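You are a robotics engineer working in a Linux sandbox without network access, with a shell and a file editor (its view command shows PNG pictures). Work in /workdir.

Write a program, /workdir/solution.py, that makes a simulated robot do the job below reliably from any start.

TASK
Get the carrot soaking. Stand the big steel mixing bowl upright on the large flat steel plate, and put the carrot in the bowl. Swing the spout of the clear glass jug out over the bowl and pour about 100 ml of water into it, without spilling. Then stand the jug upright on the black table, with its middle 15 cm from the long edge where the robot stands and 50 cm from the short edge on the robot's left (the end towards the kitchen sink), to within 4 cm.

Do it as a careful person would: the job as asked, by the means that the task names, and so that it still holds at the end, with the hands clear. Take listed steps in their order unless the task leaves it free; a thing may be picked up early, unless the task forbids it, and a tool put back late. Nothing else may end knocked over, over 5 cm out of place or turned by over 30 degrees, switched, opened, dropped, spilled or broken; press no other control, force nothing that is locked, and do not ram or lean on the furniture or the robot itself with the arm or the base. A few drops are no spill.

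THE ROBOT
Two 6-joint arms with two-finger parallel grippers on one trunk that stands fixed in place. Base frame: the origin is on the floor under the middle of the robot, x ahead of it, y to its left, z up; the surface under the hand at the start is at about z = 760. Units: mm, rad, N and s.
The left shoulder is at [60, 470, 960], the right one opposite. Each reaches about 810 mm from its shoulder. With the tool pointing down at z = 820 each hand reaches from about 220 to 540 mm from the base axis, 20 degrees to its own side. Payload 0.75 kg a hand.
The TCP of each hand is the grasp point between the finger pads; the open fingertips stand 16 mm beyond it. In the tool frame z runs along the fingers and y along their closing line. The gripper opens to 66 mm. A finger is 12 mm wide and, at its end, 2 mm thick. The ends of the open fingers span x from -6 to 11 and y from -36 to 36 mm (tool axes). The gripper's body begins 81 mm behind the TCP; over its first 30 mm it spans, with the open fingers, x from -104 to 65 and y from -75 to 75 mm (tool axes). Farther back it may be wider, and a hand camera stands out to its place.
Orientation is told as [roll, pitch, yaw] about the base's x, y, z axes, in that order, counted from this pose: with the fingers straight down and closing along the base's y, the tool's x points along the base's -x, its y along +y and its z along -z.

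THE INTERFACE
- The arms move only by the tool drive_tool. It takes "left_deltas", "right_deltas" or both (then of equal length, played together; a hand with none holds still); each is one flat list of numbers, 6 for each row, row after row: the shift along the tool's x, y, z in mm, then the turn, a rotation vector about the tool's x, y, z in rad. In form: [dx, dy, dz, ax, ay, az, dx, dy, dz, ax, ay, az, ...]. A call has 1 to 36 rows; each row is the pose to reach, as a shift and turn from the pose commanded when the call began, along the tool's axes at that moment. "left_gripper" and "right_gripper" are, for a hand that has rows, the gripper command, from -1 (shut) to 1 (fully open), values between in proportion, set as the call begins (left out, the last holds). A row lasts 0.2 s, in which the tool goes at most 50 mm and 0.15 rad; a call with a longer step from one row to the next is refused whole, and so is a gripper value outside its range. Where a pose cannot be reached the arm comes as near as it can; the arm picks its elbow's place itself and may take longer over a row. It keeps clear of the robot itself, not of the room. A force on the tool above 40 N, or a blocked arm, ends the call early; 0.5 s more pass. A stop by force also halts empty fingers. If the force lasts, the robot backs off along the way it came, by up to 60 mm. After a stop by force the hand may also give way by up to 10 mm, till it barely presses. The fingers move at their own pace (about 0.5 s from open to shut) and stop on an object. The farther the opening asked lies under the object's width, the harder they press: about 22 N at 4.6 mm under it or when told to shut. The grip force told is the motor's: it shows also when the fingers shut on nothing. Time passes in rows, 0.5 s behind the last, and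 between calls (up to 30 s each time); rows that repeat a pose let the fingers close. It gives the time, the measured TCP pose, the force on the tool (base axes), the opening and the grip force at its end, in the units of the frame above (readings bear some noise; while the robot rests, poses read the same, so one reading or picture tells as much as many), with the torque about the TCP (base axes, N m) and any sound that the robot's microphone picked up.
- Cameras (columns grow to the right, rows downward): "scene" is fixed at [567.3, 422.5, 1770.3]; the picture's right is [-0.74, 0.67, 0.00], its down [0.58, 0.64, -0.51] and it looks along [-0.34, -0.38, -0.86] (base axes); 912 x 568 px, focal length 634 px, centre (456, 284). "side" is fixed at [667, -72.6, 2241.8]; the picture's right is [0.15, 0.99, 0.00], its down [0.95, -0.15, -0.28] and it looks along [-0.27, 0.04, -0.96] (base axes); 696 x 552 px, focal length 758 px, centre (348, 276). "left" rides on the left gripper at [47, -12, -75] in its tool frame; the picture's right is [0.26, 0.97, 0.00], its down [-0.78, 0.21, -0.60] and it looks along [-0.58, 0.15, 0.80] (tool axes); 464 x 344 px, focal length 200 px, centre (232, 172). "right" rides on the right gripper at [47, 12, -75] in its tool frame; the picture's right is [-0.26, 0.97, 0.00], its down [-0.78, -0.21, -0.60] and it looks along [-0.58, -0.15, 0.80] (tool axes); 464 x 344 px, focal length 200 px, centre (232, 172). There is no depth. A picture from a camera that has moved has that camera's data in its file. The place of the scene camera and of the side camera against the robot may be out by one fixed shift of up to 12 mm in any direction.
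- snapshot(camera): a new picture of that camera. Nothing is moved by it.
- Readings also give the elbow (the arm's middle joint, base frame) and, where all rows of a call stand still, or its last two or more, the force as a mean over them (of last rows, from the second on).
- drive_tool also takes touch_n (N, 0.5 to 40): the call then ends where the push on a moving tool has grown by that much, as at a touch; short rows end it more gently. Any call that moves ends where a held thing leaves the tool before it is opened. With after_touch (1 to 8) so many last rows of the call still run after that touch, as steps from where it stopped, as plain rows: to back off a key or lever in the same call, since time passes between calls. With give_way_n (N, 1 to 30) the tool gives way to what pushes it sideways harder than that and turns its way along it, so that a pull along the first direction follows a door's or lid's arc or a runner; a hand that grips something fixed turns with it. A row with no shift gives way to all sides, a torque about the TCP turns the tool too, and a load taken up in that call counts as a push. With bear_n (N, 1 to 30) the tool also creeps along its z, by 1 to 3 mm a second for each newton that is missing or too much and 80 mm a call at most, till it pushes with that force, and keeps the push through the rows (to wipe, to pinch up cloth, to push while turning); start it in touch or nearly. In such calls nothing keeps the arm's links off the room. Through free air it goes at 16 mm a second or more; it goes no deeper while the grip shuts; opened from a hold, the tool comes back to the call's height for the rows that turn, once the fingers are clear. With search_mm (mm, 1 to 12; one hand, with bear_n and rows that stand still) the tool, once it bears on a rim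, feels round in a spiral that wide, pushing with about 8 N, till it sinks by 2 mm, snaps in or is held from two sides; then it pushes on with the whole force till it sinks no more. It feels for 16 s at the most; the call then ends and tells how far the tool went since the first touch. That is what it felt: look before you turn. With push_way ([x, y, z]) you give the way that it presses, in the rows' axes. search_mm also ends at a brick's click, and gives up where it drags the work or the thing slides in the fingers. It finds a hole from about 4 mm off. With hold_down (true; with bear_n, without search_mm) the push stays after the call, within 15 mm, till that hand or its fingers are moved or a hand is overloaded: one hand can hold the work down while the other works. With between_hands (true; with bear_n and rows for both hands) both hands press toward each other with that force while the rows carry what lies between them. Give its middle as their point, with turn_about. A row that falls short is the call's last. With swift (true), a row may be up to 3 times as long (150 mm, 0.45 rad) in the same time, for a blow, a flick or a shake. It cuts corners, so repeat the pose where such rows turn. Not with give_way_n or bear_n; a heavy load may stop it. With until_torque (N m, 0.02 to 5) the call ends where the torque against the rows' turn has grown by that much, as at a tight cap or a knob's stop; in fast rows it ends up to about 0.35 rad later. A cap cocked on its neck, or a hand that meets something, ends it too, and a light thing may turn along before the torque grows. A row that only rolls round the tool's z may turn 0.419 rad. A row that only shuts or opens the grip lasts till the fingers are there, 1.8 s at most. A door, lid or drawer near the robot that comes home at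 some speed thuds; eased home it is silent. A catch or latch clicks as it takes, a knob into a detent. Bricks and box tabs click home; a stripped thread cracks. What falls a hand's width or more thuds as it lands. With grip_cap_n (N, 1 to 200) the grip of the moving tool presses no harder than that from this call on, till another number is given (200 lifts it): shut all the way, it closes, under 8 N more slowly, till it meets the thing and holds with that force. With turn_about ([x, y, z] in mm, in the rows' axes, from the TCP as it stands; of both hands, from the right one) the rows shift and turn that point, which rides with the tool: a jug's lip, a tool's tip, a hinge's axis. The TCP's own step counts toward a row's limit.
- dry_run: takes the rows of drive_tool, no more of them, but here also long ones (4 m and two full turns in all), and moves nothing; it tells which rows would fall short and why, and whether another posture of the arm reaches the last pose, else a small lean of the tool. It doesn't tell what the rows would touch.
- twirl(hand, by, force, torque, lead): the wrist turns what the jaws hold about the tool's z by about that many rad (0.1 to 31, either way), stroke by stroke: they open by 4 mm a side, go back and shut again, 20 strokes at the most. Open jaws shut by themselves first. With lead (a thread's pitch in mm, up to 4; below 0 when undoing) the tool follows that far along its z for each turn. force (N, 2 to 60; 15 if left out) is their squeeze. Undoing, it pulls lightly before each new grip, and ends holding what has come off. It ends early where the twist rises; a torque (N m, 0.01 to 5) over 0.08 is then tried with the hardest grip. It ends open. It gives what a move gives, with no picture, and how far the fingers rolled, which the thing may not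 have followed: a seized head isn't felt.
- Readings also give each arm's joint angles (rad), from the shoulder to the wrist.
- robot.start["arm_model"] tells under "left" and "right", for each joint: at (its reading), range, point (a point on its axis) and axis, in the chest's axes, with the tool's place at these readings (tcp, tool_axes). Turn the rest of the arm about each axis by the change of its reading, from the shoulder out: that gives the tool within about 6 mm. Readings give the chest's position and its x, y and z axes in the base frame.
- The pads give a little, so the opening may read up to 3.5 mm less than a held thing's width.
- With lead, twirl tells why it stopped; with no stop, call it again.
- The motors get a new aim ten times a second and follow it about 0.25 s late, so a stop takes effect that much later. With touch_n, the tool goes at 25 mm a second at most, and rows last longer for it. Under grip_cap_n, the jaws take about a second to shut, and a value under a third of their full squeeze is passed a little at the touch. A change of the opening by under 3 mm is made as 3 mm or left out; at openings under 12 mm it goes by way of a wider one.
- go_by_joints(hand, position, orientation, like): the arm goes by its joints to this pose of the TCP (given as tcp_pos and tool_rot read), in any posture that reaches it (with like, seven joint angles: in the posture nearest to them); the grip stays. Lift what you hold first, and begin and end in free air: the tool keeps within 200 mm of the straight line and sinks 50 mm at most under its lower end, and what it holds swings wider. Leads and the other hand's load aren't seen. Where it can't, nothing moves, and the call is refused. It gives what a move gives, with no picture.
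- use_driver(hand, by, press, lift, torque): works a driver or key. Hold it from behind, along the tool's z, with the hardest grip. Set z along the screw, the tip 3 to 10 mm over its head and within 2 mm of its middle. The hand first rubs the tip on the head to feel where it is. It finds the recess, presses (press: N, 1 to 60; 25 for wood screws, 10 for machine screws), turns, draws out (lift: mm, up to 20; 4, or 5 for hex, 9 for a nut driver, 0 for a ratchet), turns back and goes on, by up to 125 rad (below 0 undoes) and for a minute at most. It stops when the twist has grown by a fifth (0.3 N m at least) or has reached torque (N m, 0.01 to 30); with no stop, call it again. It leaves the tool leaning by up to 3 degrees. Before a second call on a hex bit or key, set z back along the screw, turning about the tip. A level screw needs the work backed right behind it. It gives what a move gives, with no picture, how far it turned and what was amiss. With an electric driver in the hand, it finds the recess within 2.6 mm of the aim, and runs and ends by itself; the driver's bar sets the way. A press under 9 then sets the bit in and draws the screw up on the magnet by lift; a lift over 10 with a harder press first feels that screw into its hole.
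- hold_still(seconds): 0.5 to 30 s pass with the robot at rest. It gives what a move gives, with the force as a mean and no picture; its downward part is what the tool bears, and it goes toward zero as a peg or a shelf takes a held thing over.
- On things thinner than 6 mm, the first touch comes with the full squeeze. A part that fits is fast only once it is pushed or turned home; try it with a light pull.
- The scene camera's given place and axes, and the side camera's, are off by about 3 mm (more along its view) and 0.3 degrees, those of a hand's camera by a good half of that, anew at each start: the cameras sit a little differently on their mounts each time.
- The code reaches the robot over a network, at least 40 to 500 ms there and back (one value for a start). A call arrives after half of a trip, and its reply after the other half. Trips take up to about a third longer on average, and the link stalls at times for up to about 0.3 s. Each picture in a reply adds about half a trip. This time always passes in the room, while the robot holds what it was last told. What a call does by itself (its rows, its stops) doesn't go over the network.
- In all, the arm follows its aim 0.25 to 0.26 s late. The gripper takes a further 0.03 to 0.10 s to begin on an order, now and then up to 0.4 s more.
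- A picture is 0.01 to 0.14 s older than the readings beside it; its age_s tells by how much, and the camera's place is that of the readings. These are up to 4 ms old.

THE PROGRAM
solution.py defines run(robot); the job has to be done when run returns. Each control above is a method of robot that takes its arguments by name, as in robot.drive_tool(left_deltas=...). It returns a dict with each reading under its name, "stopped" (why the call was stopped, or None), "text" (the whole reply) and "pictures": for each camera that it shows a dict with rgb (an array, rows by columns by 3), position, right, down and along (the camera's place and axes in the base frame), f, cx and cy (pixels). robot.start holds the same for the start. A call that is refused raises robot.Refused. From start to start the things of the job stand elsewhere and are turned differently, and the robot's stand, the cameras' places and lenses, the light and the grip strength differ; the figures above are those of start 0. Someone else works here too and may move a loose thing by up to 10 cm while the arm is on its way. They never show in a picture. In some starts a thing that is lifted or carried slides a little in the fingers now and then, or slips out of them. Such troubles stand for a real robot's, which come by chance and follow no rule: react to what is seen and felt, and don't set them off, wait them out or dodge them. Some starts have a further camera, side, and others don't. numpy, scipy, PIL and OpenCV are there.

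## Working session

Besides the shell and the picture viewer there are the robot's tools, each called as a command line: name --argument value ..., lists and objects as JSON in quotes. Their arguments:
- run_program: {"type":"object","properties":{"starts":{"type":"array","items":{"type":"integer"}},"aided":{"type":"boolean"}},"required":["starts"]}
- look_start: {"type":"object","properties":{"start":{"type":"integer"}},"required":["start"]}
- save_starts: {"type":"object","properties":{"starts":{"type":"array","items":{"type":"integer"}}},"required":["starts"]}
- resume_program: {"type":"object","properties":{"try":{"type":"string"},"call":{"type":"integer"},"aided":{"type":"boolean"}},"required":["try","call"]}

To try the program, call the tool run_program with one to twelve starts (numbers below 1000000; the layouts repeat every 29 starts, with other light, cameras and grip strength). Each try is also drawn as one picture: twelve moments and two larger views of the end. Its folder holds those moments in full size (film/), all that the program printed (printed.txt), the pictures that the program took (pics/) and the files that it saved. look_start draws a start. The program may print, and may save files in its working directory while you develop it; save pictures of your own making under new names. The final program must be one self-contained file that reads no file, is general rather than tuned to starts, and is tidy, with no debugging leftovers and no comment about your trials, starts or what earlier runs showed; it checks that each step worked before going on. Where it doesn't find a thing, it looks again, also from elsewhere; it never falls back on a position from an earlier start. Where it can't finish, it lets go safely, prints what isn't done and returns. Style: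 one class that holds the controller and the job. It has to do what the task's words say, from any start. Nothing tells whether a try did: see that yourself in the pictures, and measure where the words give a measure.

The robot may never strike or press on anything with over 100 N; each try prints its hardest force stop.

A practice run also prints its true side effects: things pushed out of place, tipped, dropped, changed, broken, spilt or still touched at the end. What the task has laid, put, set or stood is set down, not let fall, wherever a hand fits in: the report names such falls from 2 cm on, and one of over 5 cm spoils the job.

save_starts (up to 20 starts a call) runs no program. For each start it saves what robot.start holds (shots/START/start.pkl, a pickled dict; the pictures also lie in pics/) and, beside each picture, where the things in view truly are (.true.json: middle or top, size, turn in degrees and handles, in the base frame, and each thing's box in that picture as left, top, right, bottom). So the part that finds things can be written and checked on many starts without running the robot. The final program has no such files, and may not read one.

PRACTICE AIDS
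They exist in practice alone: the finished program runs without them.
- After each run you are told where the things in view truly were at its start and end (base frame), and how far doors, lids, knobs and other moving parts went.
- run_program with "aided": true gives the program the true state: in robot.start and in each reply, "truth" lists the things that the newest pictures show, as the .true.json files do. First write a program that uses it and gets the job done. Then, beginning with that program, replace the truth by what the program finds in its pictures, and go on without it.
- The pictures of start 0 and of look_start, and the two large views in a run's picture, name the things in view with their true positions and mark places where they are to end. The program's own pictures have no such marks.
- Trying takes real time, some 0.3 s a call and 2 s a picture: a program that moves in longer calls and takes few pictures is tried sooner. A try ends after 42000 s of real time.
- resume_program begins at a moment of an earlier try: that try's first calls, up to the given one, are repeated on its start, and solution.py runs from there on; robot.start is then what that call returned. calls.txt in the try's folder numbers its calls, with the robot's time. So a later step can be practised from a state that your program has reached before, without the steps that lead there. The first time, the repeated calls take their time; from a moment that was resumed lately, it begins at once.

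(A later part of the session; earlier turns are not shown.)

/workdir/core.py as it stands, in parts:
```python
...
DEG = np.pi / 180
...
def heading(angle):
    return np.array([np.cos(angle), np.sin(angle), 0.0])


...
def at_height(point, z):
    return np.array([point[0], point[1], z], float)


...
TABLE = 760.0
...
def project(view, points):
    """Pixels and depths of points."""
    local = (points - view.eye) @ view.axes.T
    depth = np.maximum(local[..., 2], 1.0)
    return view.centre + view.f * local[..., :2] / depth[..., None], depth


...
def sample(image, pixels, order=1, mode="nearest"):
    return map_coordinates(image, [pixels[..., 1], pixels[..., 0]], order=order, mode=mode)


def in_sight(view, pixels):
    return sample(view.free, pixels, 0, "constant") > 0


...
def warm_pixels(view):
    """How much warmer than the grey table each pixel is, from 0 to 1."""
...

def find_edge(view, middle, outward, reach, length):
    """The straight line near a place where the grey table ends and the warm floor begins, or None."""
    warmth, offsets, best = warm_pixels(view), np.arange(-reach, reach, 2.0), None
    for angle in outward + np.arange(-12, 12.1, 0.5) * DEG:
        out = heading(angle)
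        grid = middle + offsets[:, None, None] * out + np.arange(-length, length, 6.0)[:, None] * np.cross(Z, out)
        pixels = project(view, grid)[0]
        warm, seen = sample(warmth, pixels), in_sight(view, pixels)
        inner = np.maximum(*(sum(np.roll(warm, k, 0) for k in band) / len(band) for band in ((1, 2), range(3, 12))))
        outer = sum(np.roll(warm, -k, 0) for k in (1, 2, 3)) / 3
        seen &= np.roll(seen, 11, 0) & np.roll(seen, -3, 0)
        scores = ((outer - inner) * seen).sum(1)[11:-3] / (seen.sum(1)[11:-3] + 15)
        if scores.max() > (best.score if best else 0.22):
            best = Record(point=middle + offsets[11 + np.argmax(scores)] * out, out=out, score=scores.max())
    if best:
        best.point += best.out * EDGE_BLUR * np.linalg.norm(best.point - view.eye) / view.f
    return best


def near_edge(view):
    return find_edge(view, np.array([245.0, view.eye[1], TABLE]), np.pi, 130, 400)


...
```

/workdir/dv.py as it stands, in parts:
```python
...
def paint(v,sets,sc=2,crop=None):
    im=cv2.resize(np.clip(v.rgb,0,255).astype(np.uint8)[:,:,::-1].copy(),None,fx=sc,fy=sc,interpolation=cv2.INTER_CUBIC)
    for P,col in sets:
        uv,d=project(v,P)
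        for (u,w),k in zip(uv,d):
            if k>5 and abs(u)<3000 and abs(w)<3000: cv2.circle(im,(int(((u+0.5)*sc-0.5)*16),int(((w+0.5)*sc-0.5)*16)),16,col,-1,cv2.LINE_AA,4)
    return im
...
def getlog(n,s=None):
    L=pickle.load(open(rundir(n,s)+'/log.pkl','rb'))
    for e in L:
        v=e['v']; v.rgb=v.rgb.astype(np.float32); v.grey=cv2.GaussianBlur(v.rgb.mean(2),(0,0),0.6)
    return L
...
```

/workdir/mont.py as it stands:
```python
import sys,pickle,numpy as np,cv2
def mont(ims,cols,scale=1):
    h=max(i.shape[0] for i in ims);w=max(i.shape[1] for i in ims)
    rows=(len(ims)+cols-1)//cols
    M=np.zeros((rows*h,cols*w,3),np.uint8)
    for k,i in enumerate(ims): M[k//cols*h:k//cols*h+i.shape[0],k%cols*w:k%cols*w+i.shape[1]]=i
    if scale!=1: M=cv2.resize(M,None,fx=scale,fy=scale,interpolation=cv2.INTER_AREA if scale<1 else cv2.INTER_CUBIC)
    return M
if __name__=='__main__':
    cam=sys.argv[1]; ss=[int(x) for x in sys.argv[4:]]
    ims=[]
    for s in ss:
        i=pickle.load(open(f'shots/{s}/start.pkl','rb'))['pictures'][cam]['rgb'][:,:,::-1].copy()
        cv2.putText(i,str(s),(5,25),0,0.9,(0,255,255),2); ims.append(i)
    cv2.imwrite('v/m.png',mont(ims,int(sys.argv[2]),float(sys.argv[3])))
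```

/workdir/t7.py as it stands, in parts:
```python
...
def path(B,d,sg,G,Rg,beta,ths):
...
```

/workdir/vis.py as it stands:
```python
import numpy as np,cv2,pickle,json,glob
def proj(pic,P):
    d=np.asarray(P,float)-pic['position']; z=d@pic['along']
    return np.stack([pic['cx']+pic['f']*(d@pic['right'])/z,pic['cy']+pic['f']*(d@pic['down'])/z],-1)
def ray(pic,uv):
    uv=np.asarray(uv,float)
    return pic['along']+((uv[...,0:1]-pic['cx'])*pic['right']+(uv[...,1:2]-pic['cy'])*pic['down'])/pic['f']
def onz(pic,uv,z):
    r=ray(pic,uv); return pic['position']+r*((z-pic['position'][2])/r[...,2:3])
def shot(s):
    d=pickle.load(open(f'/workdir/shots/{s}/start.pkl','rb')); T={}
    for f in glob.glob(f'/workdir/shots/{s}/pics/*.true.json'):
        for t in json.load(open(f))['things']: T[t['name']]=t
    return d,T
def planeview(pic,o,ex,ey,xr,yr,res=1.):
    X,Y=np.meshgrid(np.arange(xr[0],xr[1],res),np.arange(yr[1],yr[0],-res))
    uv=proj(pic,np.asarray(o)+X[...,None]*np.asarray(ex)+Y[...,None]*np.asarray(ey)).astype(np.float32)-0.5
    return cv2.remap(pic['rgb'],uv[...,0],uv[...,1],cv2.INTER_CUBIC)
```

```bash
cd /workdir && sed -n 820,1220p solution.py
```

```text
        def grip_pose(twist):
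            return backed(pinch(bowl.position - Z, twist - 120 * DEG, 128.0, 19 * DEG), -30)

        twist = min(np.arange(0, 60, 5) * DEG, key=lambda t: -min(FOLDED, stretch(self.arms["right"], *grip_pose(t))))
        self.travel("right", *backed(grip_pose(twist), 85))
        view = self.look("right")
        bowl = search_outline(view, BOWL, bowl.position, 20)
        if not bowl:
            raise Trouble("the bowl is no longer where it was")
        self.level("right", view, bowl, self.standing_height(BOWL, bowl.position))
        self.square("right", view, BOWL, bowl)
        bowl.rot = bowl.rot @ turn(twist * Z)
        self.move("right", backed(grip_pose(twist), 62))
        self.take("right", "bowl", grip_pose(twist), bowl, (7, 20))
        self.move("right", shifted(self.pose("right"), 45 * Z), step=8.0)
        self.check_held("right", BOWL)
        if not 7 < self.opening("right") < 20 or self.held_tilt("right") > 12 * DEG:
            raise Trouble("the bowl hangs askew in the fingers")
        self.settle("right", self.holding("right", bowl.position + 45 * Z, upright(bowl.rot)))

    def bowl_offset(self):
        """Where on the plate the bowl goes: clear of the stove, and a little towards the shoulder, more if that is far."""
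        shoulder = self.arms["right"].shoulder
        offset = unit((shoulder - self.plate) * FLAT) * np.clip(apart(self.plate, shoulder) - 650, 8, 20)
        room = -20.0 if self.stove_line is None else self.stove_line - 142 - self.plate[0]
        offset[0] = min(offset[0], room)
        return offset * min(1.0, 36 / (np.linalg.norm(offset) + 1e-9))

    def stand_bowl(self):
        if self.plate is None:
            self.plate = self.locate("left", PLATE, "plate", None, 1140)[1].position
            self.sight_plate()
        self.take_bowl()
        self.sight_plate()
        height = BOWL.height + PLATE_THICKNESS
        place = seen_at = at_height(self.plate + self.bowl_offset(), height + 70)
        position, rot = self.held_pose("right")
        self.move("right", self.holding("right", at_height(position, place[2]), upright(rot)),
                  self.holding("right", place, np.eye(3)), step=15.0)
        for _ in range(4):
            bowl = self.sight_plate(seen_at)[1]
            self.note_held("right", Record(position=self.held_pose("right")[0], rot=frame(bowl.rot[:, 2], X)))
            off = (self.plate + self.bowl_offset() - bowl.position) * FLAT
            seen_at = bowl.position + off
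            place = self.held_pose("right")[0] + off
            if np.linalg.norm(off) < 25:
                break
            self.move("right", self.holding("right", place, np.eye(3)), step=10.0)
        else:
            raise Trouble("I can't line the bowl up with the plate")
        self.bowl = {"right": place - (seen_at[2] - height) * Z, "left": at_height(seen_at, height)}
        self.set_down("right", self.bowl["right"], np.eye(3), 66)
        self.park("right")
        bowl = self.sight_plate(self.bowl["left"])[1]
        self.bowl["right"] += bowl.position - self.bowl["left"]
        self.bowl["left"] = bowl.position
        if apart(bowl.position, self.plate) > ON_PLATE or angle_between(bowl.rot[:, 2], Z) > 5 * DEG:
            raise Trouble("the bowl doesn't stand flat on the plate")

    # ------------------------------------------------------------ the carrot

    def locate_carrot(self):
        """Finds the carrot on the table, and the hand that is to take it."""
        for hand in ("right", "left") if self.carrot is None or self.carrot[1] < -180 else ("left", "right"):
            for spot in self.spots(hand, np.array([350.0, -450.0, TABLE]) if self.carrot is None else self.carrot):
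                tool_x = -X
                if apart(spot, self.arms[hand].shoulder) > 720:
                    continue
                if apart(spot, self.bowl[hand]) < 350:
                    self.park(OTHER[hand])
                for _ in range(3):
                    self.hover(hand, at_height(spot, TABLE), 1120, tool_x)
                    carrot = find_carrot(self.look(hand))
                    if carrot is None:
                        break
                    self.carrot = carrot.position
                    if carrot.whole and apart(carrot.position, spot) < 150:
                        return hand, carrot
                    spot, tool_x = carrot.position, carrot.way
            self.park(hand)
        raise Trouble("I don't find the carrot")

    def carrot_grip(self, hand, carrot):
        """The pose that grips the carrot, leaning away from the stove, and as much as the arm's reach asks for."""
        arm, position = self.arms[hand], at_height(carrot.position, CARROT_HELD)
        outward = unit((position - arm.shoulder) * FLAT)
        for reach in sorted(np.arange(-0.5, 0.7, 0.05), key=abs):
            rot = frame(-Z + 0.1 * (X + carrot.way[0] * carrot.way) + reach * outward, carrot.way)
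            if FOLDED < stretch(arm, position, rot) < STRETCH:
                return position + 25 * abs(rot[2, 1]) * Z, rot
        raise Trouble("the carrot is out of reach")

    def take_carrot(self, hand, carrot):
        self.travel(hand, *shifted(backed(self.carrot_grip(hand, carrot), 130), 30 * carrot.way))
        closer = find_carrot(self.look(hand))
        if not (closer and closer.whole and apart(closer.position, carrot.position) < 30
                and closer.way @ carrot.way > 0.9):
            raise Trouble("the carrot is no longer where it was")
        pose = self.carrot_grip(hand, closer)
        self.move(hand, backed(pose, 45))
        for _ in range(3):
            self.move(hand, pose, step=6.0)
            if self.state[f"{hand}_force"][2] < TOUCH:
                break
            pose = shifted(pose, 4 * Z)
        self.take(hand, "carrot", pose, Record(position=pose[0], rot=frame(Z, closer.way)), (12, 40))
        self.move(hand, backed(self.pose(hand), 70), step=12.0)

    def carrot_release(self, hand):
        """The pose that lays the carrot in the bowl, thick end first and nearest, or None if the bowl is too far."""
        arm, bowl = self.arms[hand], self.bowl[hand]
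        home = unit((arm.shoulder - bowl) * FLAT)
        least = np.arcsin(self.held[hand].rot[0, 2]) + 12 * DEG
        for lean in np.arange(np.clip(least, 10 * DEG, 28 * DEG), 31 * DEG, 2 * DEG):
            pose = at_height(bowl + 8 * home, TABLE + 50), frame(-np.cos(lean) * Z - np.sin(lean) * home, home)
            if stretch(arm, *pose) < STRETCH + (15 if lean > 28 * DEG else 0):
                return pose
        return None

    def hand_over_carrot(self, hand):
        """Lays the carrot beside the bowl, where the other hand reaches it."""
        self.carrot = at_height([self.bowl[hand][0] - 30, self.bowl[hand][1] + 290 * SIDE[hand]], CARROT_HELD)
        rot = frame(Z, self.arms[OTHER[hand]].shoulder - self.carrot)
        self.travel(hand, *self.holding(hand, self.carrot + 70 * Z, rot), step=20.0)
        self.set_down(hand, self.carrot + 5 * Z, rot, 60)
        self.park(hand)

    def carrot_in_bowl(self, hand):
        view, bowl = self.sight_bowl(hand)
        rows, columns = np.nonzero(orange(view) & view.free)
        pixels = np.c_[columns, rows]
        in_mouth = np.linalg.norm(cast(view, pixels, bowl.position[2]) - bowl.position, axis=1) < 120
        on_floor = np.linalg.norm((cast(view, pixels, TABLE + 28) - bowl.position) * FLAT, axis=1) < 95
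        return (in_mouth & on_floor).sum() > 250

    def put_carrot(self):
        if self.carrot is not None and self.carrot_in_bowl("left"):
            return
        for _ in range(2):
            hand, carrot = self.locate_carrot()
            self.take_carrot(hand, carrot)
            if self.carrot_release(hand):
                break
            self.hand_over_carrot(hand)
        else:
            raise Trouble("neither hand reaches into the bowl")
        position, rot = self.carrot_release(hand)
        home = unit(rot[:, 0] * FLAT)
        self.travel(hand, at_height(position + 250 * home, 945), rot, step=20.0)
        self.sight_bowl(OTHER[hand])
        pose = self.carrot_release(hand)
        if pose is None:
            raise Trouble("the bowl is out of reach")
        self.move(hand, (at_height(pose[0] + 25 * home, 945), pose[1]), shifted(pose, 25 * Z), step=15.0)
        self.settle(hand, pose, step=5.0)
        del self.held[hand]
        self.grip(hand, 50)
        self.move(hand, shifted(pose, 30 * Z), (at_height(pose[0] + 40 * home, 1000), pose[1]), step=15.0)
        self.grip(hand, 66, 3)
        self.park(hand)
        if not self.carrot_in_bowl(OTHER[hand]):
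            raise Trouble("I don't see the carrot in the bowl")

    # ------------------------------------------------------------ the jug

    def locate_jug(self):
        """Finds the jug; the x axis of the fit points to its spout."""
        guess = self.bowl["left"] + 230 * Y if self.jug is None else self.jug
        view, jug = self.locate("left", JUG, "jug", guess, 1190)
        for tool_x in (X, Y, -Y, -X, None):
            self.jug = jug.position
            scores = handle_scores(view, Record(position=jug.position, rot=np.eye(3)))
            best = int(np.argmax(scores))
            if scores[best] > max(0.55, np.roll(scores, -best)[20:-20].max() + 0.25):
                jug.rot = frame(Z, -heading(best * DEG))
                return jug
            if tool_x is not None:
                self.hover("left", jug.position, 1190, tool_x)
                view = self.look("left")
                jug = search_outline(view, JUG, jug.position, 130, LEVELLED) or jug
        raise Trouble("I don't see the jug's handle")

    def take_jug(self):
        """Pinches the jug's neck beside the handle, on the side that leaves the wrist room to turn."""
        jug = self.locate_jug()

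        def grip_pose(side):
            return pinch(jug.position - 10 * Z, bearing(-jug.rot[:, 0]) - side * JUG_GRIP, 44.5, 4 * DEG)

        side = min((1, -1), key=lambda s: max(2.6, abs(posture(self.arms["left"], *grip_pose(s))[0][5])))
        self.travel("left", *backed(grip_pose(side), 100))
        closer = search_outline(self.look("left"), JUG, jug.position, 20, LEVELLED)
        if not closer:
            raise Trouble("the jug is no longer where it was")
        jug.position = closer.position
        self.grip("left", 40, 3)
        self.move("left", backed(grip_pose(side), 60))
        self.take("left", "jug", grip_pose(side), jug, (2, 12))
        self.held["left"].side = side
        self.check_held("left", JUG)
        self.held["left"].home = self.held_pose("left")[0], jug.rot
        self.move("left", shifted(self.pose("left"), 30 * Z), step=6.0)
        self.check_held("left", JUG)

    def lift_jug(self):
        """Raises the jug's foot over the height of the bowl, keeping away from it."""
        position, rot = self.held_pose("left")
        away = unit((position - self.bowl["left"]) * FLAT) * np.clip(240 - apart(position, self.bowl["left"]), 0, 30)
        self.move("left", self.holding("left", position + away + 20 * Z, upright(rot)),
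                  self.holding("left", at_height(position + away, JUG_CARRIED), upright(rot)), step=12.0)

    def jug_axes(self, tilt):
        """The jug tilts roughly towards the left shoulder, with the pinched side on top."""
        way = heading(bearing(self.arms["left"].shoulder - self.bowl["left"]) - 37 * DEG)
        return turn(np.cross(Z, way) * tilt) @ frame(Z, way) @ turn(self.held["left"].side * (JUG_GRIP - 5 * DEG) * Z)

    def lack_of_height(self, position, rot):
        """How far the jug has to rise from this pose to stay clear of the bowl; the more upright, the more room."""
        hull, bowl = position + JUG_HULL @ rot.T, self.bowl["left"]
        beyond = np.maximum(np.linalg.norm((hull - bowl) * FLAT, axis=1) - 150, 0)
        room = 38 + 35 * max(rot[2, 2], 0) ** 2
        return (bowl[2] + room - np.minimum(1.5 * beyond, 25) - hull[:, 2]).max()

    def pour_pose(self, tilt, joints):
        """The tool's pose with the jug at this tilt just above the bowl, with the upper arm where these joints have it.

        The shoulder can hold the jug that far out but can't lift it there, so the elbow and the wrist do the pouring.
        """
        elbow, wrist = forward(self.arms["left"], joints)[2][[2, 4]]
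        length, out = np.linalg.norm(wrist - elbow), unit((wrist - elbow) * FLAT)
        rot = self.jug_axes(tilt)
        tcp, tool = self.holding("left", np.zeros(3), rot)
        to_jug, rise = WRIST * tool[:, 2] - tcp, 0.0
        for _ in range(8):
            position = elbow + out * np.sqrt(length ** 2 - rise ** 2) + rise * Z + to_jug
            rise = np.clip(rise + self.lack_of_height(position, rot), -0.9 * length, 0.53 * length)
        return position + tcp, tool

    def pour_posture(self):
        """The joint angles that have the pouring jug's lip over the bowl's middle."""
        rot = self.jug_axes(84 * DEG)
        position = self.bowl["left"] - rot @ JUG_LIP
        position = position + self.lack_of_height(position, rot) * Z
        joints, miss = posture(self.arms["left"], *self.holding("left", position, rot))
        if miss > 5:
            raise Trouble("the bowl is out of reach")
        return joints

    def swing_out_jug(self):
        """Carries the jug over the bowl and tilts it until its spout is out, aiming anew as it shifts in the fingers."""
        joints = self.pour_posture()
        while stretch(self.arms["left"], *self.pour_pose(0.0, joints)) > LOADED_STRETCH and joints[1] > 0:
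            joints[1] -= DEG
        self.travel("left", *self.pour_pose(0.0, joints), step=15.0, swing=0.07)
        self.tilt_jug(30 * DEG)
        for tilt in (55 * DEG, SWUNG_OUT):
            self.check_held("left", JUG)
            joints = self.pour_posture()
            joints[1] = max(joints[1], self.joints("left")[1])
            self.move("left", self.pour_pose(tilt, joints), step=10.0, swing=0.04)

    def tilt_jug(self, tilt, swing=0.05):
        now, joints = self.held_tilt("left"), self.joints("left")
        tilts = np.linspace(now, tilt, 2 + int(abs(tilt - now) / (5 * DEG)))[1:]
        self.move("left", *(self.pour_pose(t, joints) for t in tilts), step=15.0, swing=swing)

    def water_tint(self):
        """Looks into the bowl past the jug, and makes sure that the bowl is still there."""
        position, rot = self.held_pose("left")
        view = hide(self.look("right"), position + self.bowl["right"] - self.bowl["left"] + JUG_HULL @ rot.T)
        bowl = fit_outline(view, BOWL, self.bowl["right"], np.eye(3), LEVELLED)
        if bowl.fit < 0.6:
            raise Trouble("the bowl is no longer where it was")
        return wall_tint(view, bowl)

    def sip(self, tilt, wet):
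        """Tips the jug that far for a moment. Gives the ml in the bowl, which only show once the water is still."""
        if wet:
            self.tilt_jug(tilt - 2 * DEG, swing=0.03)
        self.tilt_jug(tilt, swing=0.01)
        self.wait(2.0)
        if not wet and not pool_volume(self.dry, self.water_tint()):
            return 0.0
        self.tilt_jug(tilt - 7 * DEG, swing=0.025)
        self.wait(3.5)
        return pool_volume(self.dry, self.water_tint())

    def pour_water(self):
        self.park("left")
        self.sight_bowl("right")
        if apart(self.bowl["left"], self.plate) > ON_PLATE:
            self.stand_bowl()
            raise Trouble("the bowl had been moved")
        self.take_jug()
        self.lift_jug()
        self.sight_bowl("right")
        self.swing_out_jug()
        if not self.poured:
            self.dry = self.water_tint()
        tilt, self.poured = 70 * DEG, pool_volume(self.dry, self.water_tint())
        self.tilt_jug(tilt)
        while self.poured < WANTED_ML - 7 and tilt < 108 * DEG:
            tilt += np.clip(0.85 * (WANTED_ML - self.poured) / ML_PER_TILT, 0.2 * DEG, 1.25 * DEG)
            self.poured = self.sip(tilt, self.poured > 0 or self.held_tilt("left") < tilt - 4 * DEG)
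        self.tilt_jug(0.0)
        print(f"The bowl holds about {self.poured:.0f} ml of water.")
        if self.poured < WANTED_ML - 25:
            raise Trouble("too little water has come out")

    def survey(self, spot):
        """Looks along the table's left end. Gives the jug's place if the edges show, and the jug if it is about."""
        for height in range(1220, 1130, -10):
            eye = np.array([spot[0], spot[1] + 180, height])
            pose = camera_pose(eye, at_height(eye - 60 * X, TABLE), -X, 1)
            if posture(self.arms["left"], *pose)[1] < 1:
                break
        self.travel("left", *pose)
        view = self.look("left")
        jug = search_outline(view, JUG, at_height(spot, JUG.height), 150)
        if jug:
            self.level("left", view, jug, JUG.height)
        self.square("left", view, JUG, jug)
        return find_goal(view), jug

    def find_place(self):
        for spot in ((380, 380), (380, 470), (330, 320), (330, 420)):
            self.goal = self.survey(spot)[0]
            if self.goal is not None:
                return
        raise Trouble("I don't see the table's edges")

    def stand_jug(self):
        self.park("right")
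        if "left" not in self.held:
            self.take_jug()
        spout = -X * self.held["left"].side
        rot, place = frame(Z, spout), at_height(self.goal + JUG_MIDDLE * spout, self.held["left"].home[0][2])
        height = max(self.held_pose("left")[0][2], place[2] + 30)
        self.travel("left", *self.holding("left", at_height(place, height), rot), step=15.0, swing=0.07)
        self.check_held("left", JUG)
        self.held["left"].home = place, rot
        self.move("left", self.holding("left", place + 30 * Z, rot), step=12.0, swing=0.05)
        self.check_held("left", JUG)
        self.set_down("left", place, rot, 40)
        self.grip("left", 66, 3)
        self.jug = place
        goal, jug = self.survey(self.goal)
        if jug is None:
            raise Trouble("I don't see the jug at its place")
        off = ((self.goal if goal is None else goal) + JUG_MIDDLE * spout - jug.position) * FLAT
        self.goal = self.goal + off
        print(f"The jug stands {np.linalg.norm(off):.0f} mm from its place.")
        if np.linalg.norm(off) > 16:
            raise Trouble("the jug stands off its place")

    # ------------------------------------------------------------ the whole job

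    def let_go(self):
        """Puts back what the hands hold and takes them out of the way."""
        for hand in sorted(HANDS, key=lambda h: h not in self.held):
            if hand in self.held:
                if self.held[hand].name == "jug" and self.held_tilt("left") > 15 * DEG:
                    self.tilt_jug(0.0)
                position, rot = self.held[hand].home
                height = max(self.held_pose(hand)[0][2], position[2] + 30)
                self.travel(hand, *self.holding(hand, at_height(position, height), rot), step=15.0, swing=0.07)
                self.set_down(hand, position, rot, 40)
            elif self.opening(hand) < 35:
                self.grip(hand, 40)
            self.park(hand)
            self.grip(hand, 66, 3)

    def attempt(self, name, step, times, tidy):
        """Tries a step up to so many times, tidying up before each new try. True if it has worked."""
        for count in range(times):
            try:
                if count:
                    tidy()
                step()
                return True
            except (Trouble, self.robot.Refused) as trouble:
                print(f"Trying to {name}: {trouble}.")
        return False

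    def run(self):
        steps = [("stand the bowl on the plate", self.stand_bowl),
                 ("put the carrot in the bowl", self.put_carrot),
                 ("find the jug's place", self.find_place),
                 ("pour the water", self.pour_water),
                 ("stand the jug at its place", self.stand_jug)]
        for index, (name, step) in enumerate(steps):
            if not self.attempt(name, step, 6, self.let_go):
                self.attempt("let go", self.let_go, 3, lambda: self.wait(1.0))
                print("Not done: " + ", ".join(name for name, _ in steps[index:]) + ".")
                return
        print("Done.")


def run(robot):
    CarrotSoak(robot).run()
```

```bash
cd /workdir && ls; ls runs 2>/dev/null | tail -30; cat dv.py; cat dbg.py; cat ed.py
```

```text
__pycache__
a1.py
a10.py
a11.py
a12.py
a13.py
a14.py
a15.py
a16.py
a17.py
a18.py
a19.py
a2.py
a20.py
a21.py
a3.py
a4.py
a5.py
a6.py
a7.py
a8.py
a9.py
build.sh
cal.py
core.py
core_v1.py
dbg.py
dv.py
e1.py
e10.py
e2.py
e3.py
e4.py
e5.py
e6.py
e7.py
e8.py
e9.py
ed.py
fit.py
fr.py
kin.py
lay.py
lib.py
mont.py
pick.py
pics
pl.py
pour.py
prep.py
runs
sh.py
shots
showlog.py
solution.py
src
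src_bak1
src_bak2
src_bak3
src_bak4
src_bak5
start0
t1.py
t10.py
t11.py
t12.py
t13.py
t14.py
t15.py
t16.py
t17.py
t18.py
t19.py
t2.py
t20.py
t21.py
t22.py
t23.py
t24.py
t25.py
t26.py
t3.py
t4.py
t5.py
t6.py
t7.py
t8.py
t9.py
tbl.py
v
vis.py
030_start26
030_start28
030_start7
031_start32
031_start34
031_start38
031_start42
032_start34
033_start41
033_start48
033_start49
033_start52
033_start53
033_start63
034_start39
034_start43
034_start47
034_start48
034_start49
034_start54
035_start145
035_start146
035_start147
035_start149
035_start151
035_start152
036_start145
036_start146
036_start147
037_start147
from core import *
import core,pickle,json,glob,time
from vis import shot
from mont import mont
def view_of(pic,cam):
    f=[] if cam not in('left','right') else [np.array(o)*[1 if cam=='left' else -1,1]+[0 if cam=='left' else 463,0] for o in OPEN_FINGERS]
    return prepare(pic,f)
def paint(v,sets,sc=2,crop=None):
    im=cv2.resize(np.clip(v.rgb,0,255).astype(np.uint8)[:,:,::-1].copy(),None,fx=sc,fy=sc,interpolation=cv2.INTER_CUBIC)
    for P,col in sets:
        uv,d=project(v,P)
        for (u,w),k in zip(uv,d):
            if k>5 and abs(u)<3000 and abs(w)<3000: cv2.circle(im,(int(((u+0.5)*sc-0.5)*16),int(((w+0.5)*sc-0.5)*16)),16,col,-1,cv2.LINE_AA,4)
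    return im
def pts(shape,f): return f.position+shape.points@f.rot.T
def T_(T,n): return [v for k,v in T.items() if n in k][0]
def rundir(a,s=None): return sorted(glob.glob(f'/workdir/runs/{int(a):03d}_start{"*" if s is None else s}'))[0]
def loadpic(path):
    p=json.load(open(path[:-4]+'.json')); p['rgb']=cv2.imread(path)[:,:,::-1].copy(); return view_of(p,path[:-4].split('_')[-1])
def label(im,t): cv2.putText(im,str(t),(5,18),0,0.6,(0,255,255),2); return im
np.set_printoptions(suppress=True,precision=1,linewidth=200)
def getlog(n,s=None):
    L=pickle.load(open(rundir(n,s)+'/log.pkl','rb'))
    for e in L:
        v=e['v']; v.rgb=v.rgb.astype(np.float32); v.grey=cv2.GaussianBlur(v.rgb.mean(2),(0,0),0.6)
    return L
def show(n,s,idx=None,cols=4,sc=1,out='v/m.png'):
    L=getlog(n,s); ims=[]
    for k in (idx if idx is not None else range(len(L))):
        if k>=len(L): break
        e=L[k]; im=paint(e['v'],[],sc); m=cv2.resize(e['v'].free,None,fx=sc,fy=sc,interpolation=0)
        cv2.drawContours(im,cv2.findContours(m,cv2.RETR_LIST,cv2.CHAIN_APPROX_SIMPLE)[0],-1,(0,160,0),1)
        ims.append(label(im,f"{k%len(L)} [{e['n']}] {e['hand'][0]} {e['by'][:30]}"))
    cv2.imwrite(out,mont(ims,cols))
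def getmem(run,st): return pickle.load(open(rundir(run,st)+'/mem.pkl','rb'))
def rawview(e,M):
    r=M['calls'][e['n']-2][3]; h=e['hand']
    p=np.array(r[h+'_tcp_pos']); R=Rotation.from_euler('xyz',r[h+'_tool_rot']).as_matrix()@DOWN
    m=M['mem'].get(e['n']-1); q=inverse(m['read_arms'][h],p,R,np.array(r[h+'_joint angles'])[JOINTS])[0]
    tp,tR=e['pose']; fix=R@tR.T
    v=Record(**vars(e['v'])); v.eye=p+fix@(v.eye-tp); v.axes=v.axes@fix.T; return v
# development wrapper: logs what the program sees against the truth
import sys,copy,glob,pickle,traceback; sys.path.insert(0,'/workdir')
import core
from core import *
np.set_printoptions(suppress=True,precision=1,linewidth=200)
class Dbg(CarrotSoak):
    def __init__(s,robot):
        s.T={}; s.mem={}; s.calls=[]; s.log=[]; s.depth=0; s.ncall=0
        class P:
            Refused=robot.Refused; start=robot.start
            def __getattr__(p,n):
                def call(**k):
                    s.mem[s.ncall]=copy.deepcopy({a:b for a,b in vars(s).items() if a not in ('robot','state','log','mem','calls','T')})
                    r=getattr(robot,n)(**k); s.ncall+=1; s.got(r); s.calls.append((s.ncall,n,k,{a:b for a,b in r.items() if a not in('pictures','truth')}))
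                    if r.get('stopped'): s.say('STOP',n,r['stopped'].split('(the read')[0],r['left_force'],r['right_force'])
                    for l in r['text'].split('\n'):
                        if 'sound' in l.lower(): s.say('SOUND',l)
                    return r
                return call
        super().__init__(P()); s.got(robot.start)
    def dump(s):
        pickle.dump(s.log,open('log.pkl','wb')); pickle.dump(dict(mem=s.mem,calls=s.calls,arm_model=s.robot.start['arm_model']),open('mem.pkl','wb'))
    def got(s,r):
        tr=r.get('truth') or []
        for t in (tr if isinstance(tr,list) else tr.values()): s.T[t['name']]=t
    def say(s,*a): print(f"[{s.ncall} {s.state['time_s']:.0f}s]",*a)
    def tr(s,n):
        t={'bowl':'steel mixing bowl','plate':'large steel plate','jug':'glass jug','carrot':'carrot'}[n]; t=s.T.get(t)
        if not t: return None
        return t
    def brief(s,n):
        t=s.tr(n); return '' if not t else f"{n} {[int(x) for x in t['centre']]} y{t['yaw']:.0f} t{t['tilt']} z{int(t['foot_top_z'][0])}"
    def look(s,hand):
        v=super().look(hand); w=Record(**vars(v)); w.rgb=np.uint8(v.rgb); w.grey=None
        s.log.append(dict(n=s.ncall,hand=hand,by=sys._getframe(1).f_code.co_name+'<'+sys._getframe(2).f_code.co_name,v=w,T=dict(s.T),pose=s.pose(hand),bowl=dict(s.bowl),held={h:s.held_pose(h) for h in s.held},w=s.opening(hand)))
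        return v
    def locate(s,hand,shape,name,*a):
        v,f=super().locate(hand,shape,name,*a); s.say('locate',name,f.position,'%.2f/%.2f'%(f.fit,f.seen),s.brief(name)); return v,f
    def sight_plate(s,bowl=None):
        p,b=super().sight_plate(bowl); s.say('plate',s.plate,p and '%.2f/%.2f'%(p.fit,p.seen),s.brief('plate'),'stove',s.stove_line and round(s.stove_line),*(() if b is None else ('bowl',b.position,'t%.1f'%(angle_between(b.rot[:,2],Z)/DEG),s.brief('bowl')))); return p,b
    def sight_bowl(s,hand):
        v,b=super().sight_bowl(hand); s.say('sight_bowl',hand,b.position,'%.2f/%.2f'%(b.fit,b.seen),s.brief('bowl'),s.brief('carrot')); return v,b
    def take(s,hand,name,pose,thing,widths):
        try: super().take(hand,name,pose,thing,widths)
        finally: s.say('take',name,hand,'err',s.pose(hand)[0]-pose[0],'w',s.opening(hand),'F',s.state[hand+'_grasp_force'],thing.position,'%.0f'%(bearing(thing.rot[:,0])/DEG),s.brief(name))
    def check_held(s,hand,shape):
        r=super().check_held(hand,shape); h=s.held[hand]; s.say('held',r,h.position,h.rot[:,2]/DEG,'tilt %.1f'%(angle_between(s.held_pose(hand)[1][:,2],Z)/DEG),s.held_pose(hand)[0],s.brief(h.name)); return r
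    def survey(s,spot):
        g,j=super().survey(spot); t=s.T.get('black glass table'); s.say('survey',g,t and np.array(t['top'])+[20,470,0],j and j.position,j and '%.2f/%.2f'%(j.fit,j.seen),s.brief('jug')); return g,j
    def water_tint(s):
        w=super().water_tint()
        if s.dry is not None: print('tilt %.1f poured %.0f'%(s.held_tilt("left")/DEG,pool_volume(s.dry,w)),s.brief('jug'))
        return w
def run(robot,cls=Dbg):
    import contextlib
    with open('dbg.txt','w') as f, contextlib.redirect_stdout(f):
        c=cls(robot)
        try: c.run()
        except Exception: traceback.print_exc(file=sys.stdout)
        finally: c.dump()
    L=[l[:160] for l in open('dbg.txt').read().split('\n') if l and not l.startswith(('[','tilt'))]; print('\n'.join(L[-8:]))
def resume(robot,run,start,call,cls=Dbg):
    M=pickle.load(open(glob.glob(f'/workdir/runs/{run:03d}_start{start}')[0]+'/mem.pkl','rb'))
    now=robot.start
    class R:
        Refused=robot.Refused; start={**now,'arm_model':M['arm_model']}
        def __getattr__(p,n): return getattr(robot,n)
    c=cls(R()); vars(c).update(M['mem'][call]); c.model=M['arm_model']; return c
def sub(f,a,b,n=1):
    p=[x for x in __import__('glob').glob('/workdir/src/*.py') if x.split('/')[-1].startswith(str(f))][0]; s=open(p).read()
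    assert s.count(a)>=1,('missing',a)
    assert n==0 or s.count(a)==n,('count',s.count(a),a)
    open(p,'w').write(s.replace(a,b))
def cut(f,a,b,new):
    p=[x for x in __import__('glob').glob('/workdir/src/*.py') if x.split('/')[-1].startswith(str(f))][0]; s=open(p).read()
    i=s.index(a); j=s.index(b,i) if b else len(s); open(p,'w').write(s[:i]+new+s[j:])
```

```bash
cd /workdir && cat > e11.py <<'EOF'
from dv import *
import os,re
src=open('core.py').read().replace('else 0.22)','else 0.0)')
ns={}; exec(src,ns)
rows=[]
for d in sorted(glob.glob('runs/0[2-3]*')):
    if not os.path.exists(d+'/log.pkl'): continue
    n,s=re.match(r'runs/(\d+)_start(\d+)',d).groups()
    if int(n)<26: continue
    try: L=getlog(int(n),s)
    except Exception as ex: continue
    for k,e in enumerate(L):
        if e['by'].startswith('survey'):
            v=e['v']; t=e['T'].get('black glass table')
            if not t: continue
            near=ns['near_edge'](v)
            left=near and ns['find_edge'](v,at_height([near.point[0]+170,890.],TABLE),np.pi/2,200,170)
            g=ns['find_goal'](v); tg=np.array(t['top'])+[20,470,0]
            print(n,s,k,e['by'][7:12],'near %.2f'%(near.score if near else 0),'left %.2f'%(left.score if left else 0),None if g is None else np.round(g-tg)[:2])
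EOF
timeout 560 python3 e11.py | awk '{printf "%s | ", $0; if (NR%2==0) print ""}'
```

```text
029 13 16 surve near 0.50 left 0.28 [ -3. -26.] | 029 17 12 surve near 0.42 left 0.26 [ 8. -7.] | 
029 26 13 surve near 0.43 left 0.29 [ -6. -14.] | 029 28 14 surve near 0.39 left 0.28 [-8. -9.] | 
029 7 19 surve near 0.50 left 0.26 [3. 6.] | 033 41 12 surve near 0.38 left 0.25 [ 2. -7.] | 
033 41 39 surve near 0.41 left 0.25 [ 1. -8.] | 033 48 14 surve near 0.40 left 0.26 [ -6. -15.] | 
033 48 61 surve near 0.44 left 0.25 [ -5. -10.] | 033 52 13 surve near 0.38 left 0.26 [-6. -7.] | 
033 52 38 surve near 0.41 left 0.26 [-4. -6.] | 033 53 13 surve near 0.39 left 0.27 [ -8. -13.] | 
033 53 38 surve near 0.44 left 0.28 [-6. -9.] | 033 63 13 surve near 0.38 left 0.25 [  7. -13.] | 
033 63 38 surve near 0.42 left 0.27 [  5. -13.] | 034 39 14 surve near 0.42 left 0.29 [-14. -11.] | 
034 39 40 surve near 0.46 left 0.27 [-12.  -8.] | 034 39 46 surve near 0.44 left 0.27 [-8. -5.] | 
034 43 12 surve near 0.41 left 0.25 [  3. -11.] | 034 43 36 surve near 0.43 left 0.24 [ 3. -9.] | 
034 47 14 surve near 0.36 left 0.19 [ -3. -19.] | 034 47 15 surve near 0.35 left 0.32 [ -6. -15.] | 
034 47 42 surve near 0.43 left 0.24 [ -3. -20.] | 034 48 14 surve near 0.39 left 0.26 [ -6. -13.] | 
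034 48 41 surve near 0.45 left 0.26 [ -5. -12.] | 034 49 14 surve near 0.36 left 0.24 [ -3. -17.] | 
034 49 39 surve near 0.43 left 0.22 [ -5. -16.] | 034 54 12 surve near 0.45 left 0.27 [ -9. -18.] | 
034 54 36 surve near 0.47 left 0.24 [ -4. -14.] | 036 145 12 surve near 0.40 left 0.24 [-2. -7.] | 
036 145 39 surve near 0.43 left 0.26 [-2. -7.] | 036 146 13 surve near 0.35 left 0.23 [  2. -19.] | 
036 146 44 surve near 0.45 left 0.24 [  1. -16.] | 036 147 14 surve near 0.40 left 0.25 [ -6. -17.] | 
036 147 42 surve near 0.44 left 0.27 [ -5. -14.] | 
```

```bash
cd /workdir && grep -n "STOP\|tilt \|Trying\|holds" runs/036_start147/dbg.txt | cut -c1-220 | tail -32; echo; cat runs/035_start147/printed.txt; grep -n "stopped\|STOP" runs/035_start147/calls.txt | head -20
```

```text
5:[18 33s] held True [  0.  121.7   7.1] [  1.   19.  -54.1] tilt 1.1 [ 356.  -253.9  927. ] bowl [358, -250, 868] y91 t0 z805
16:[69 137s] held True [ 4.1 46.5 -9.4] [  0.1   3.3 -57.2] tilt 1.0 [314.9 222.7 958.1] jug [294, 223, 873] y2 t1 z759
17:[71 140s] held True [  4.9  46.2 -10.1] [  0.3   3.  -57.2] tilt 1.6 [313.4 225.2 977. ] jug [291, 227, 892] y3 t1 z778
19:[76 155s] held True [  4.2  43.3 -10.6] [  0.3   1.9 -57.3] tilt 27.3 [ 359.8  140.2 1137.2] jug [371, 83, 1072] y121 t26 z923
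20:[78 159s] held True [ 4.8 43.9 -9.4] [  1.2  -4.1 -57.1] tilt 47.9 [ 401.1   10.3 1084.8] jug [415, -68, 1052] y136 t50 z896
21:tilt 61.9 poured 0 jug [419, -103, 1040] y145 t64 z892
22:tilt 70.9 poured 0 jug [411, -116, 1024] y154 t73 z887
23:tilt 72.6 poured 0 jug [407, -119, 1022] y156 t74 z887
24:tilt 73.6 poured 0 jug [406, -120, 1021] y157 t75 z887
25:tilt 74.9 poured 0 jug [404, -122, 1021] y158 t77 z889
26:tilt 76.3 poured 0 jug [401, -122, 1018] y160 t78 z889
27:tilt 77.1 poured 0 jug [399, -124, 1018] y161 t79 z890
28:tilt 78.9 poured 0 jug [396, -123, 1017] y163 t81 z891
29:tilt 79.9 poured 0 jug [396, -123, 1016] y165 t82 z892
30:tilt 81.2 poured 0 jug [393, -123, 1016] y166 t83 z894
31:tilt 82.7 poured 0 jug [388, -122, 1015] y167 t84 z896
32:tilt 83.7 poured 66 jug [386, -120, 1013] y169 t86 z895
33:tilt 77.3 poured 59 jug [403, -127, 1022] y161 t79 z893
34:tilt 78.1 poured 87 jug [401, -127, 1021] y162 t80 z894
35:tilt 78.2 poured 101 jug [401, -128, 1019] y162 t80 z892
36:The bowl holds about 101 ml of water.
37:[133 255s] STOP drive_tool stopped in row 3 (left hand): the force on the tool passed its limit at 40 N  [0.4, 0.9, -4.2] [-1.0, -0.9, 0.0]
38:[134 256s] STOP drive_tool stopped in row 4 (left hand): the force on the tool passed its limit at 40 N  [-20.8, 17.0, -24.9] [-0.4, -1.2, 0.5]
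39:[137 267s] held True [ 2.5 45.  -2.7] [ -1.9   3.8 -57.1] tilt 8.7 [ 353.7  309.4 1144.8] jug [390, 306, 1066] y-167 t9 z938
40:[139 272s] held True [ 2.7 44.6  0. ] [ -2.5   4.5 -57.1] tilt 1.8 [351.9 303.6 990.3] jug [383, 311, 909] y-160 t2 z791

Trying to stand the bowl on the plate: the bowl hangs askew in the fingers.
Trying to stand the bowl on the plate: the bowl hangs askew in the fingers.
Trying to pour the water: the jug has slipped out of the fingers.
Trying to pour the water: the left hand is held up: stopped in row 4 (left hand): the force on the tool passed its limit at 40 N (the readings are from after the stop); the commanded pose is now the measured one.
Trying to pour the water: the left arm is held up on its way.
The bowl holds about 111 ml of water.
The jug stands 6 mm from its place.
Done.
```

```bash
cd /workdir && cat > e12.py <<'EOF'
from dv import *
import os,re
def scores_all(view, middle, outward, reach, length):
    warmth, offsets, out_ = warm_pixels(view), np.arange(-reach, reach, 2.0), []
    for angle in outward + np.arange(-12, 12.1, 0.5) * DEG:
        out = heading(angle)
        grid = middle + offsets[:, None, None] * out + np.arange(-length, length, 6.0)[:, None] * np.cross(Z, out)
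        pixels = project(view, grid)[0]
        warm, seen = sample(warmth, pixels), in_sight(view, pixels)
        inner = np.maximum(*(sum(np.roll(warm, k, 0) for k in band) / len(band) for band in ((1, 2), range(3, 12))))
        outer = sum(np.roll(warm, -k, 0) for k in (1, 2, 3)) / 3
        seen &= np.roll(seen, 11, 0) & np.roll(seen, -3, 0)
        out_.append(((outer - inner) * seen).sum(1)[11:-3] / (seen.sum(1)[11:-3] + 15))
    return np.array(out_),offsets[11:-3]
ims=[]
for d in sorted(glob.glob('runs/03[346]*')):
    if not os.path.exists(d+'/log.pkl'): continue
    n,s=re.match(r'runs/(\d+)_start(\d+)',d).groups()
    L=getlog(int(n),s)
    for k,e in enumerate(L):
        if e['by'].startswith('survey'):
            v=e['v']; near=near_edge(v)
            S,o=scores_all(v,at_height([near.point[0]+170,890.],TABLE),np.pi/2,200,170)
            p=S.max(0); b=np.argmax(p); far=np.abs(o-o[b])>35
            S2,o2=scores_all(v,np.array([245.0, v.eye[1], TABLE]), np.pi, 130, 400); p2=S2.max(0); b2=np.argmax(p2); far2=np.abs(o2-o2[b2])>45
            print(n,s,k,'left %.2f 2nd %.2f at %+d'%(p[b],p[far].max(),o[far][np.argmax(p[far])]-o[b]),'near %.2f 2nd %.2f'%(p2[b2],p2[far2].max()))
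            if (n,s,k) in (('034','47',14),('036','146',13)):
                ims+= [paint(v,[],2), cv2.resize(np.uint8(np.dstack([warm_pixels(v)]*3)*255),None,fx=2,fy=2)]
cv2.imwrite('v/edge2.png',mont(ims,2))
EOF
timeout 560 python3 e12.py | awk '{printf "%s | ", $0; if (NR%2==0) print ""}'
```

```text
033 41 12 left 0.25 2nd 0.06 at -70 near 0.38 2nd 0.07 | 033 41 39 left 0.25 2nd 0.07 at -68 near 0.41 2nd 0.11 | 
033 48 14 left 0.26 2nd 0.06 at -68 near 0.40 2nd 0.07 | 033 48 61 left 0.25 2nd 0.08 at -70 near 0.44 2nd 0.10 | 
033 52 13 left 0.26 2nd 0.06 at -72 near 0.38 2nd 0.07 | 033 52 38 left 0.26 2nd 0.07 at -70 near 0.41 2nd 0.10 | 
033 53 13 left 0.27 2nd 0.06 at -68 near 0.39 2nd 0.07 | 033 53 38 left 0.28 2nd 0.08 at -66 near 0.44 2nd 0.07 | 
033 63 13 left 0.25 2nd 0.05 at -62 near 0.38 2nd 0.07 | 033 63 38 left 0.27 2nd 0.07 at -66 near 0.42 2nd 0.09 | 
034 39 14 left 0.29 2nd 0.07 at -68 near 0.42 2nd 0.07 | 034 39 40 left 0.27 2nd 0.08 at -68 near 0.46 2nd 0.09 | 
034 39 46 left 0.27 2nd 0.09 at -70 near 0.44 2nd 0.10 | 034 43 12 left 0.25 2nd 0.07 at -68 near 0.41 2nd 0.07 | 
034 43 36 left 0.24 2nd 0.08 at -70 near 0.43 2nd 0.08 | 034 47 14 left 0.19 2nd 0.07 at +36 near 0.36 2nd 0.06 | 
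034 47 15 left 0.32 2nd 0.04 at -86 near 0.35 2nd 0.05 | 034 47 42 left 0.24 2nd 0.07 at -60 near 0.43 2nd 0.08 | 
034 48 14 left 0.26 2nd 0.06 at -68 near 0.39 2nd 0.06 | 034 48 41 left 0.26 2nd 0.09 at -68 near 0.45 2nd 0.10 | 
034 49 14 left 0.24 2nd 0.05 at -66 near 0.36 2nd 0.08 | 034 49 39 left 0.22 2nd 0.06 at -72 near 0.43 2nd 0.08 | 
034 54 12 left 0.27 2nd 0.06 at -122 near 0.45 2nd 0.07 | 034 54 36 left 0.24 2nd 0.08 at -66 near 0.47 2nd 0.06 | 
036 145 12 left 0.24 2nd 0.07 at -72 near 0.40 2nd 0.07 | 036 145 39 left 0.26 2nd 0.08 at -74 near 0.43 2nd 0.09 | 
036 146 13 left 0.23 2nd 0.10 at -70 near 0.35 2nd 0.06 | 036 146 44 left 0.24 2nd 0.08 at -70 near 0.45 2nd 0.09 | 
036 147 14 left 0.25 2nd 0.08 at +36 near 0.40 2nd 0.06 | 036 147 42 left 0.27 2nd 0.08 at -66 near 0.44 2nd 0.08 | 
```

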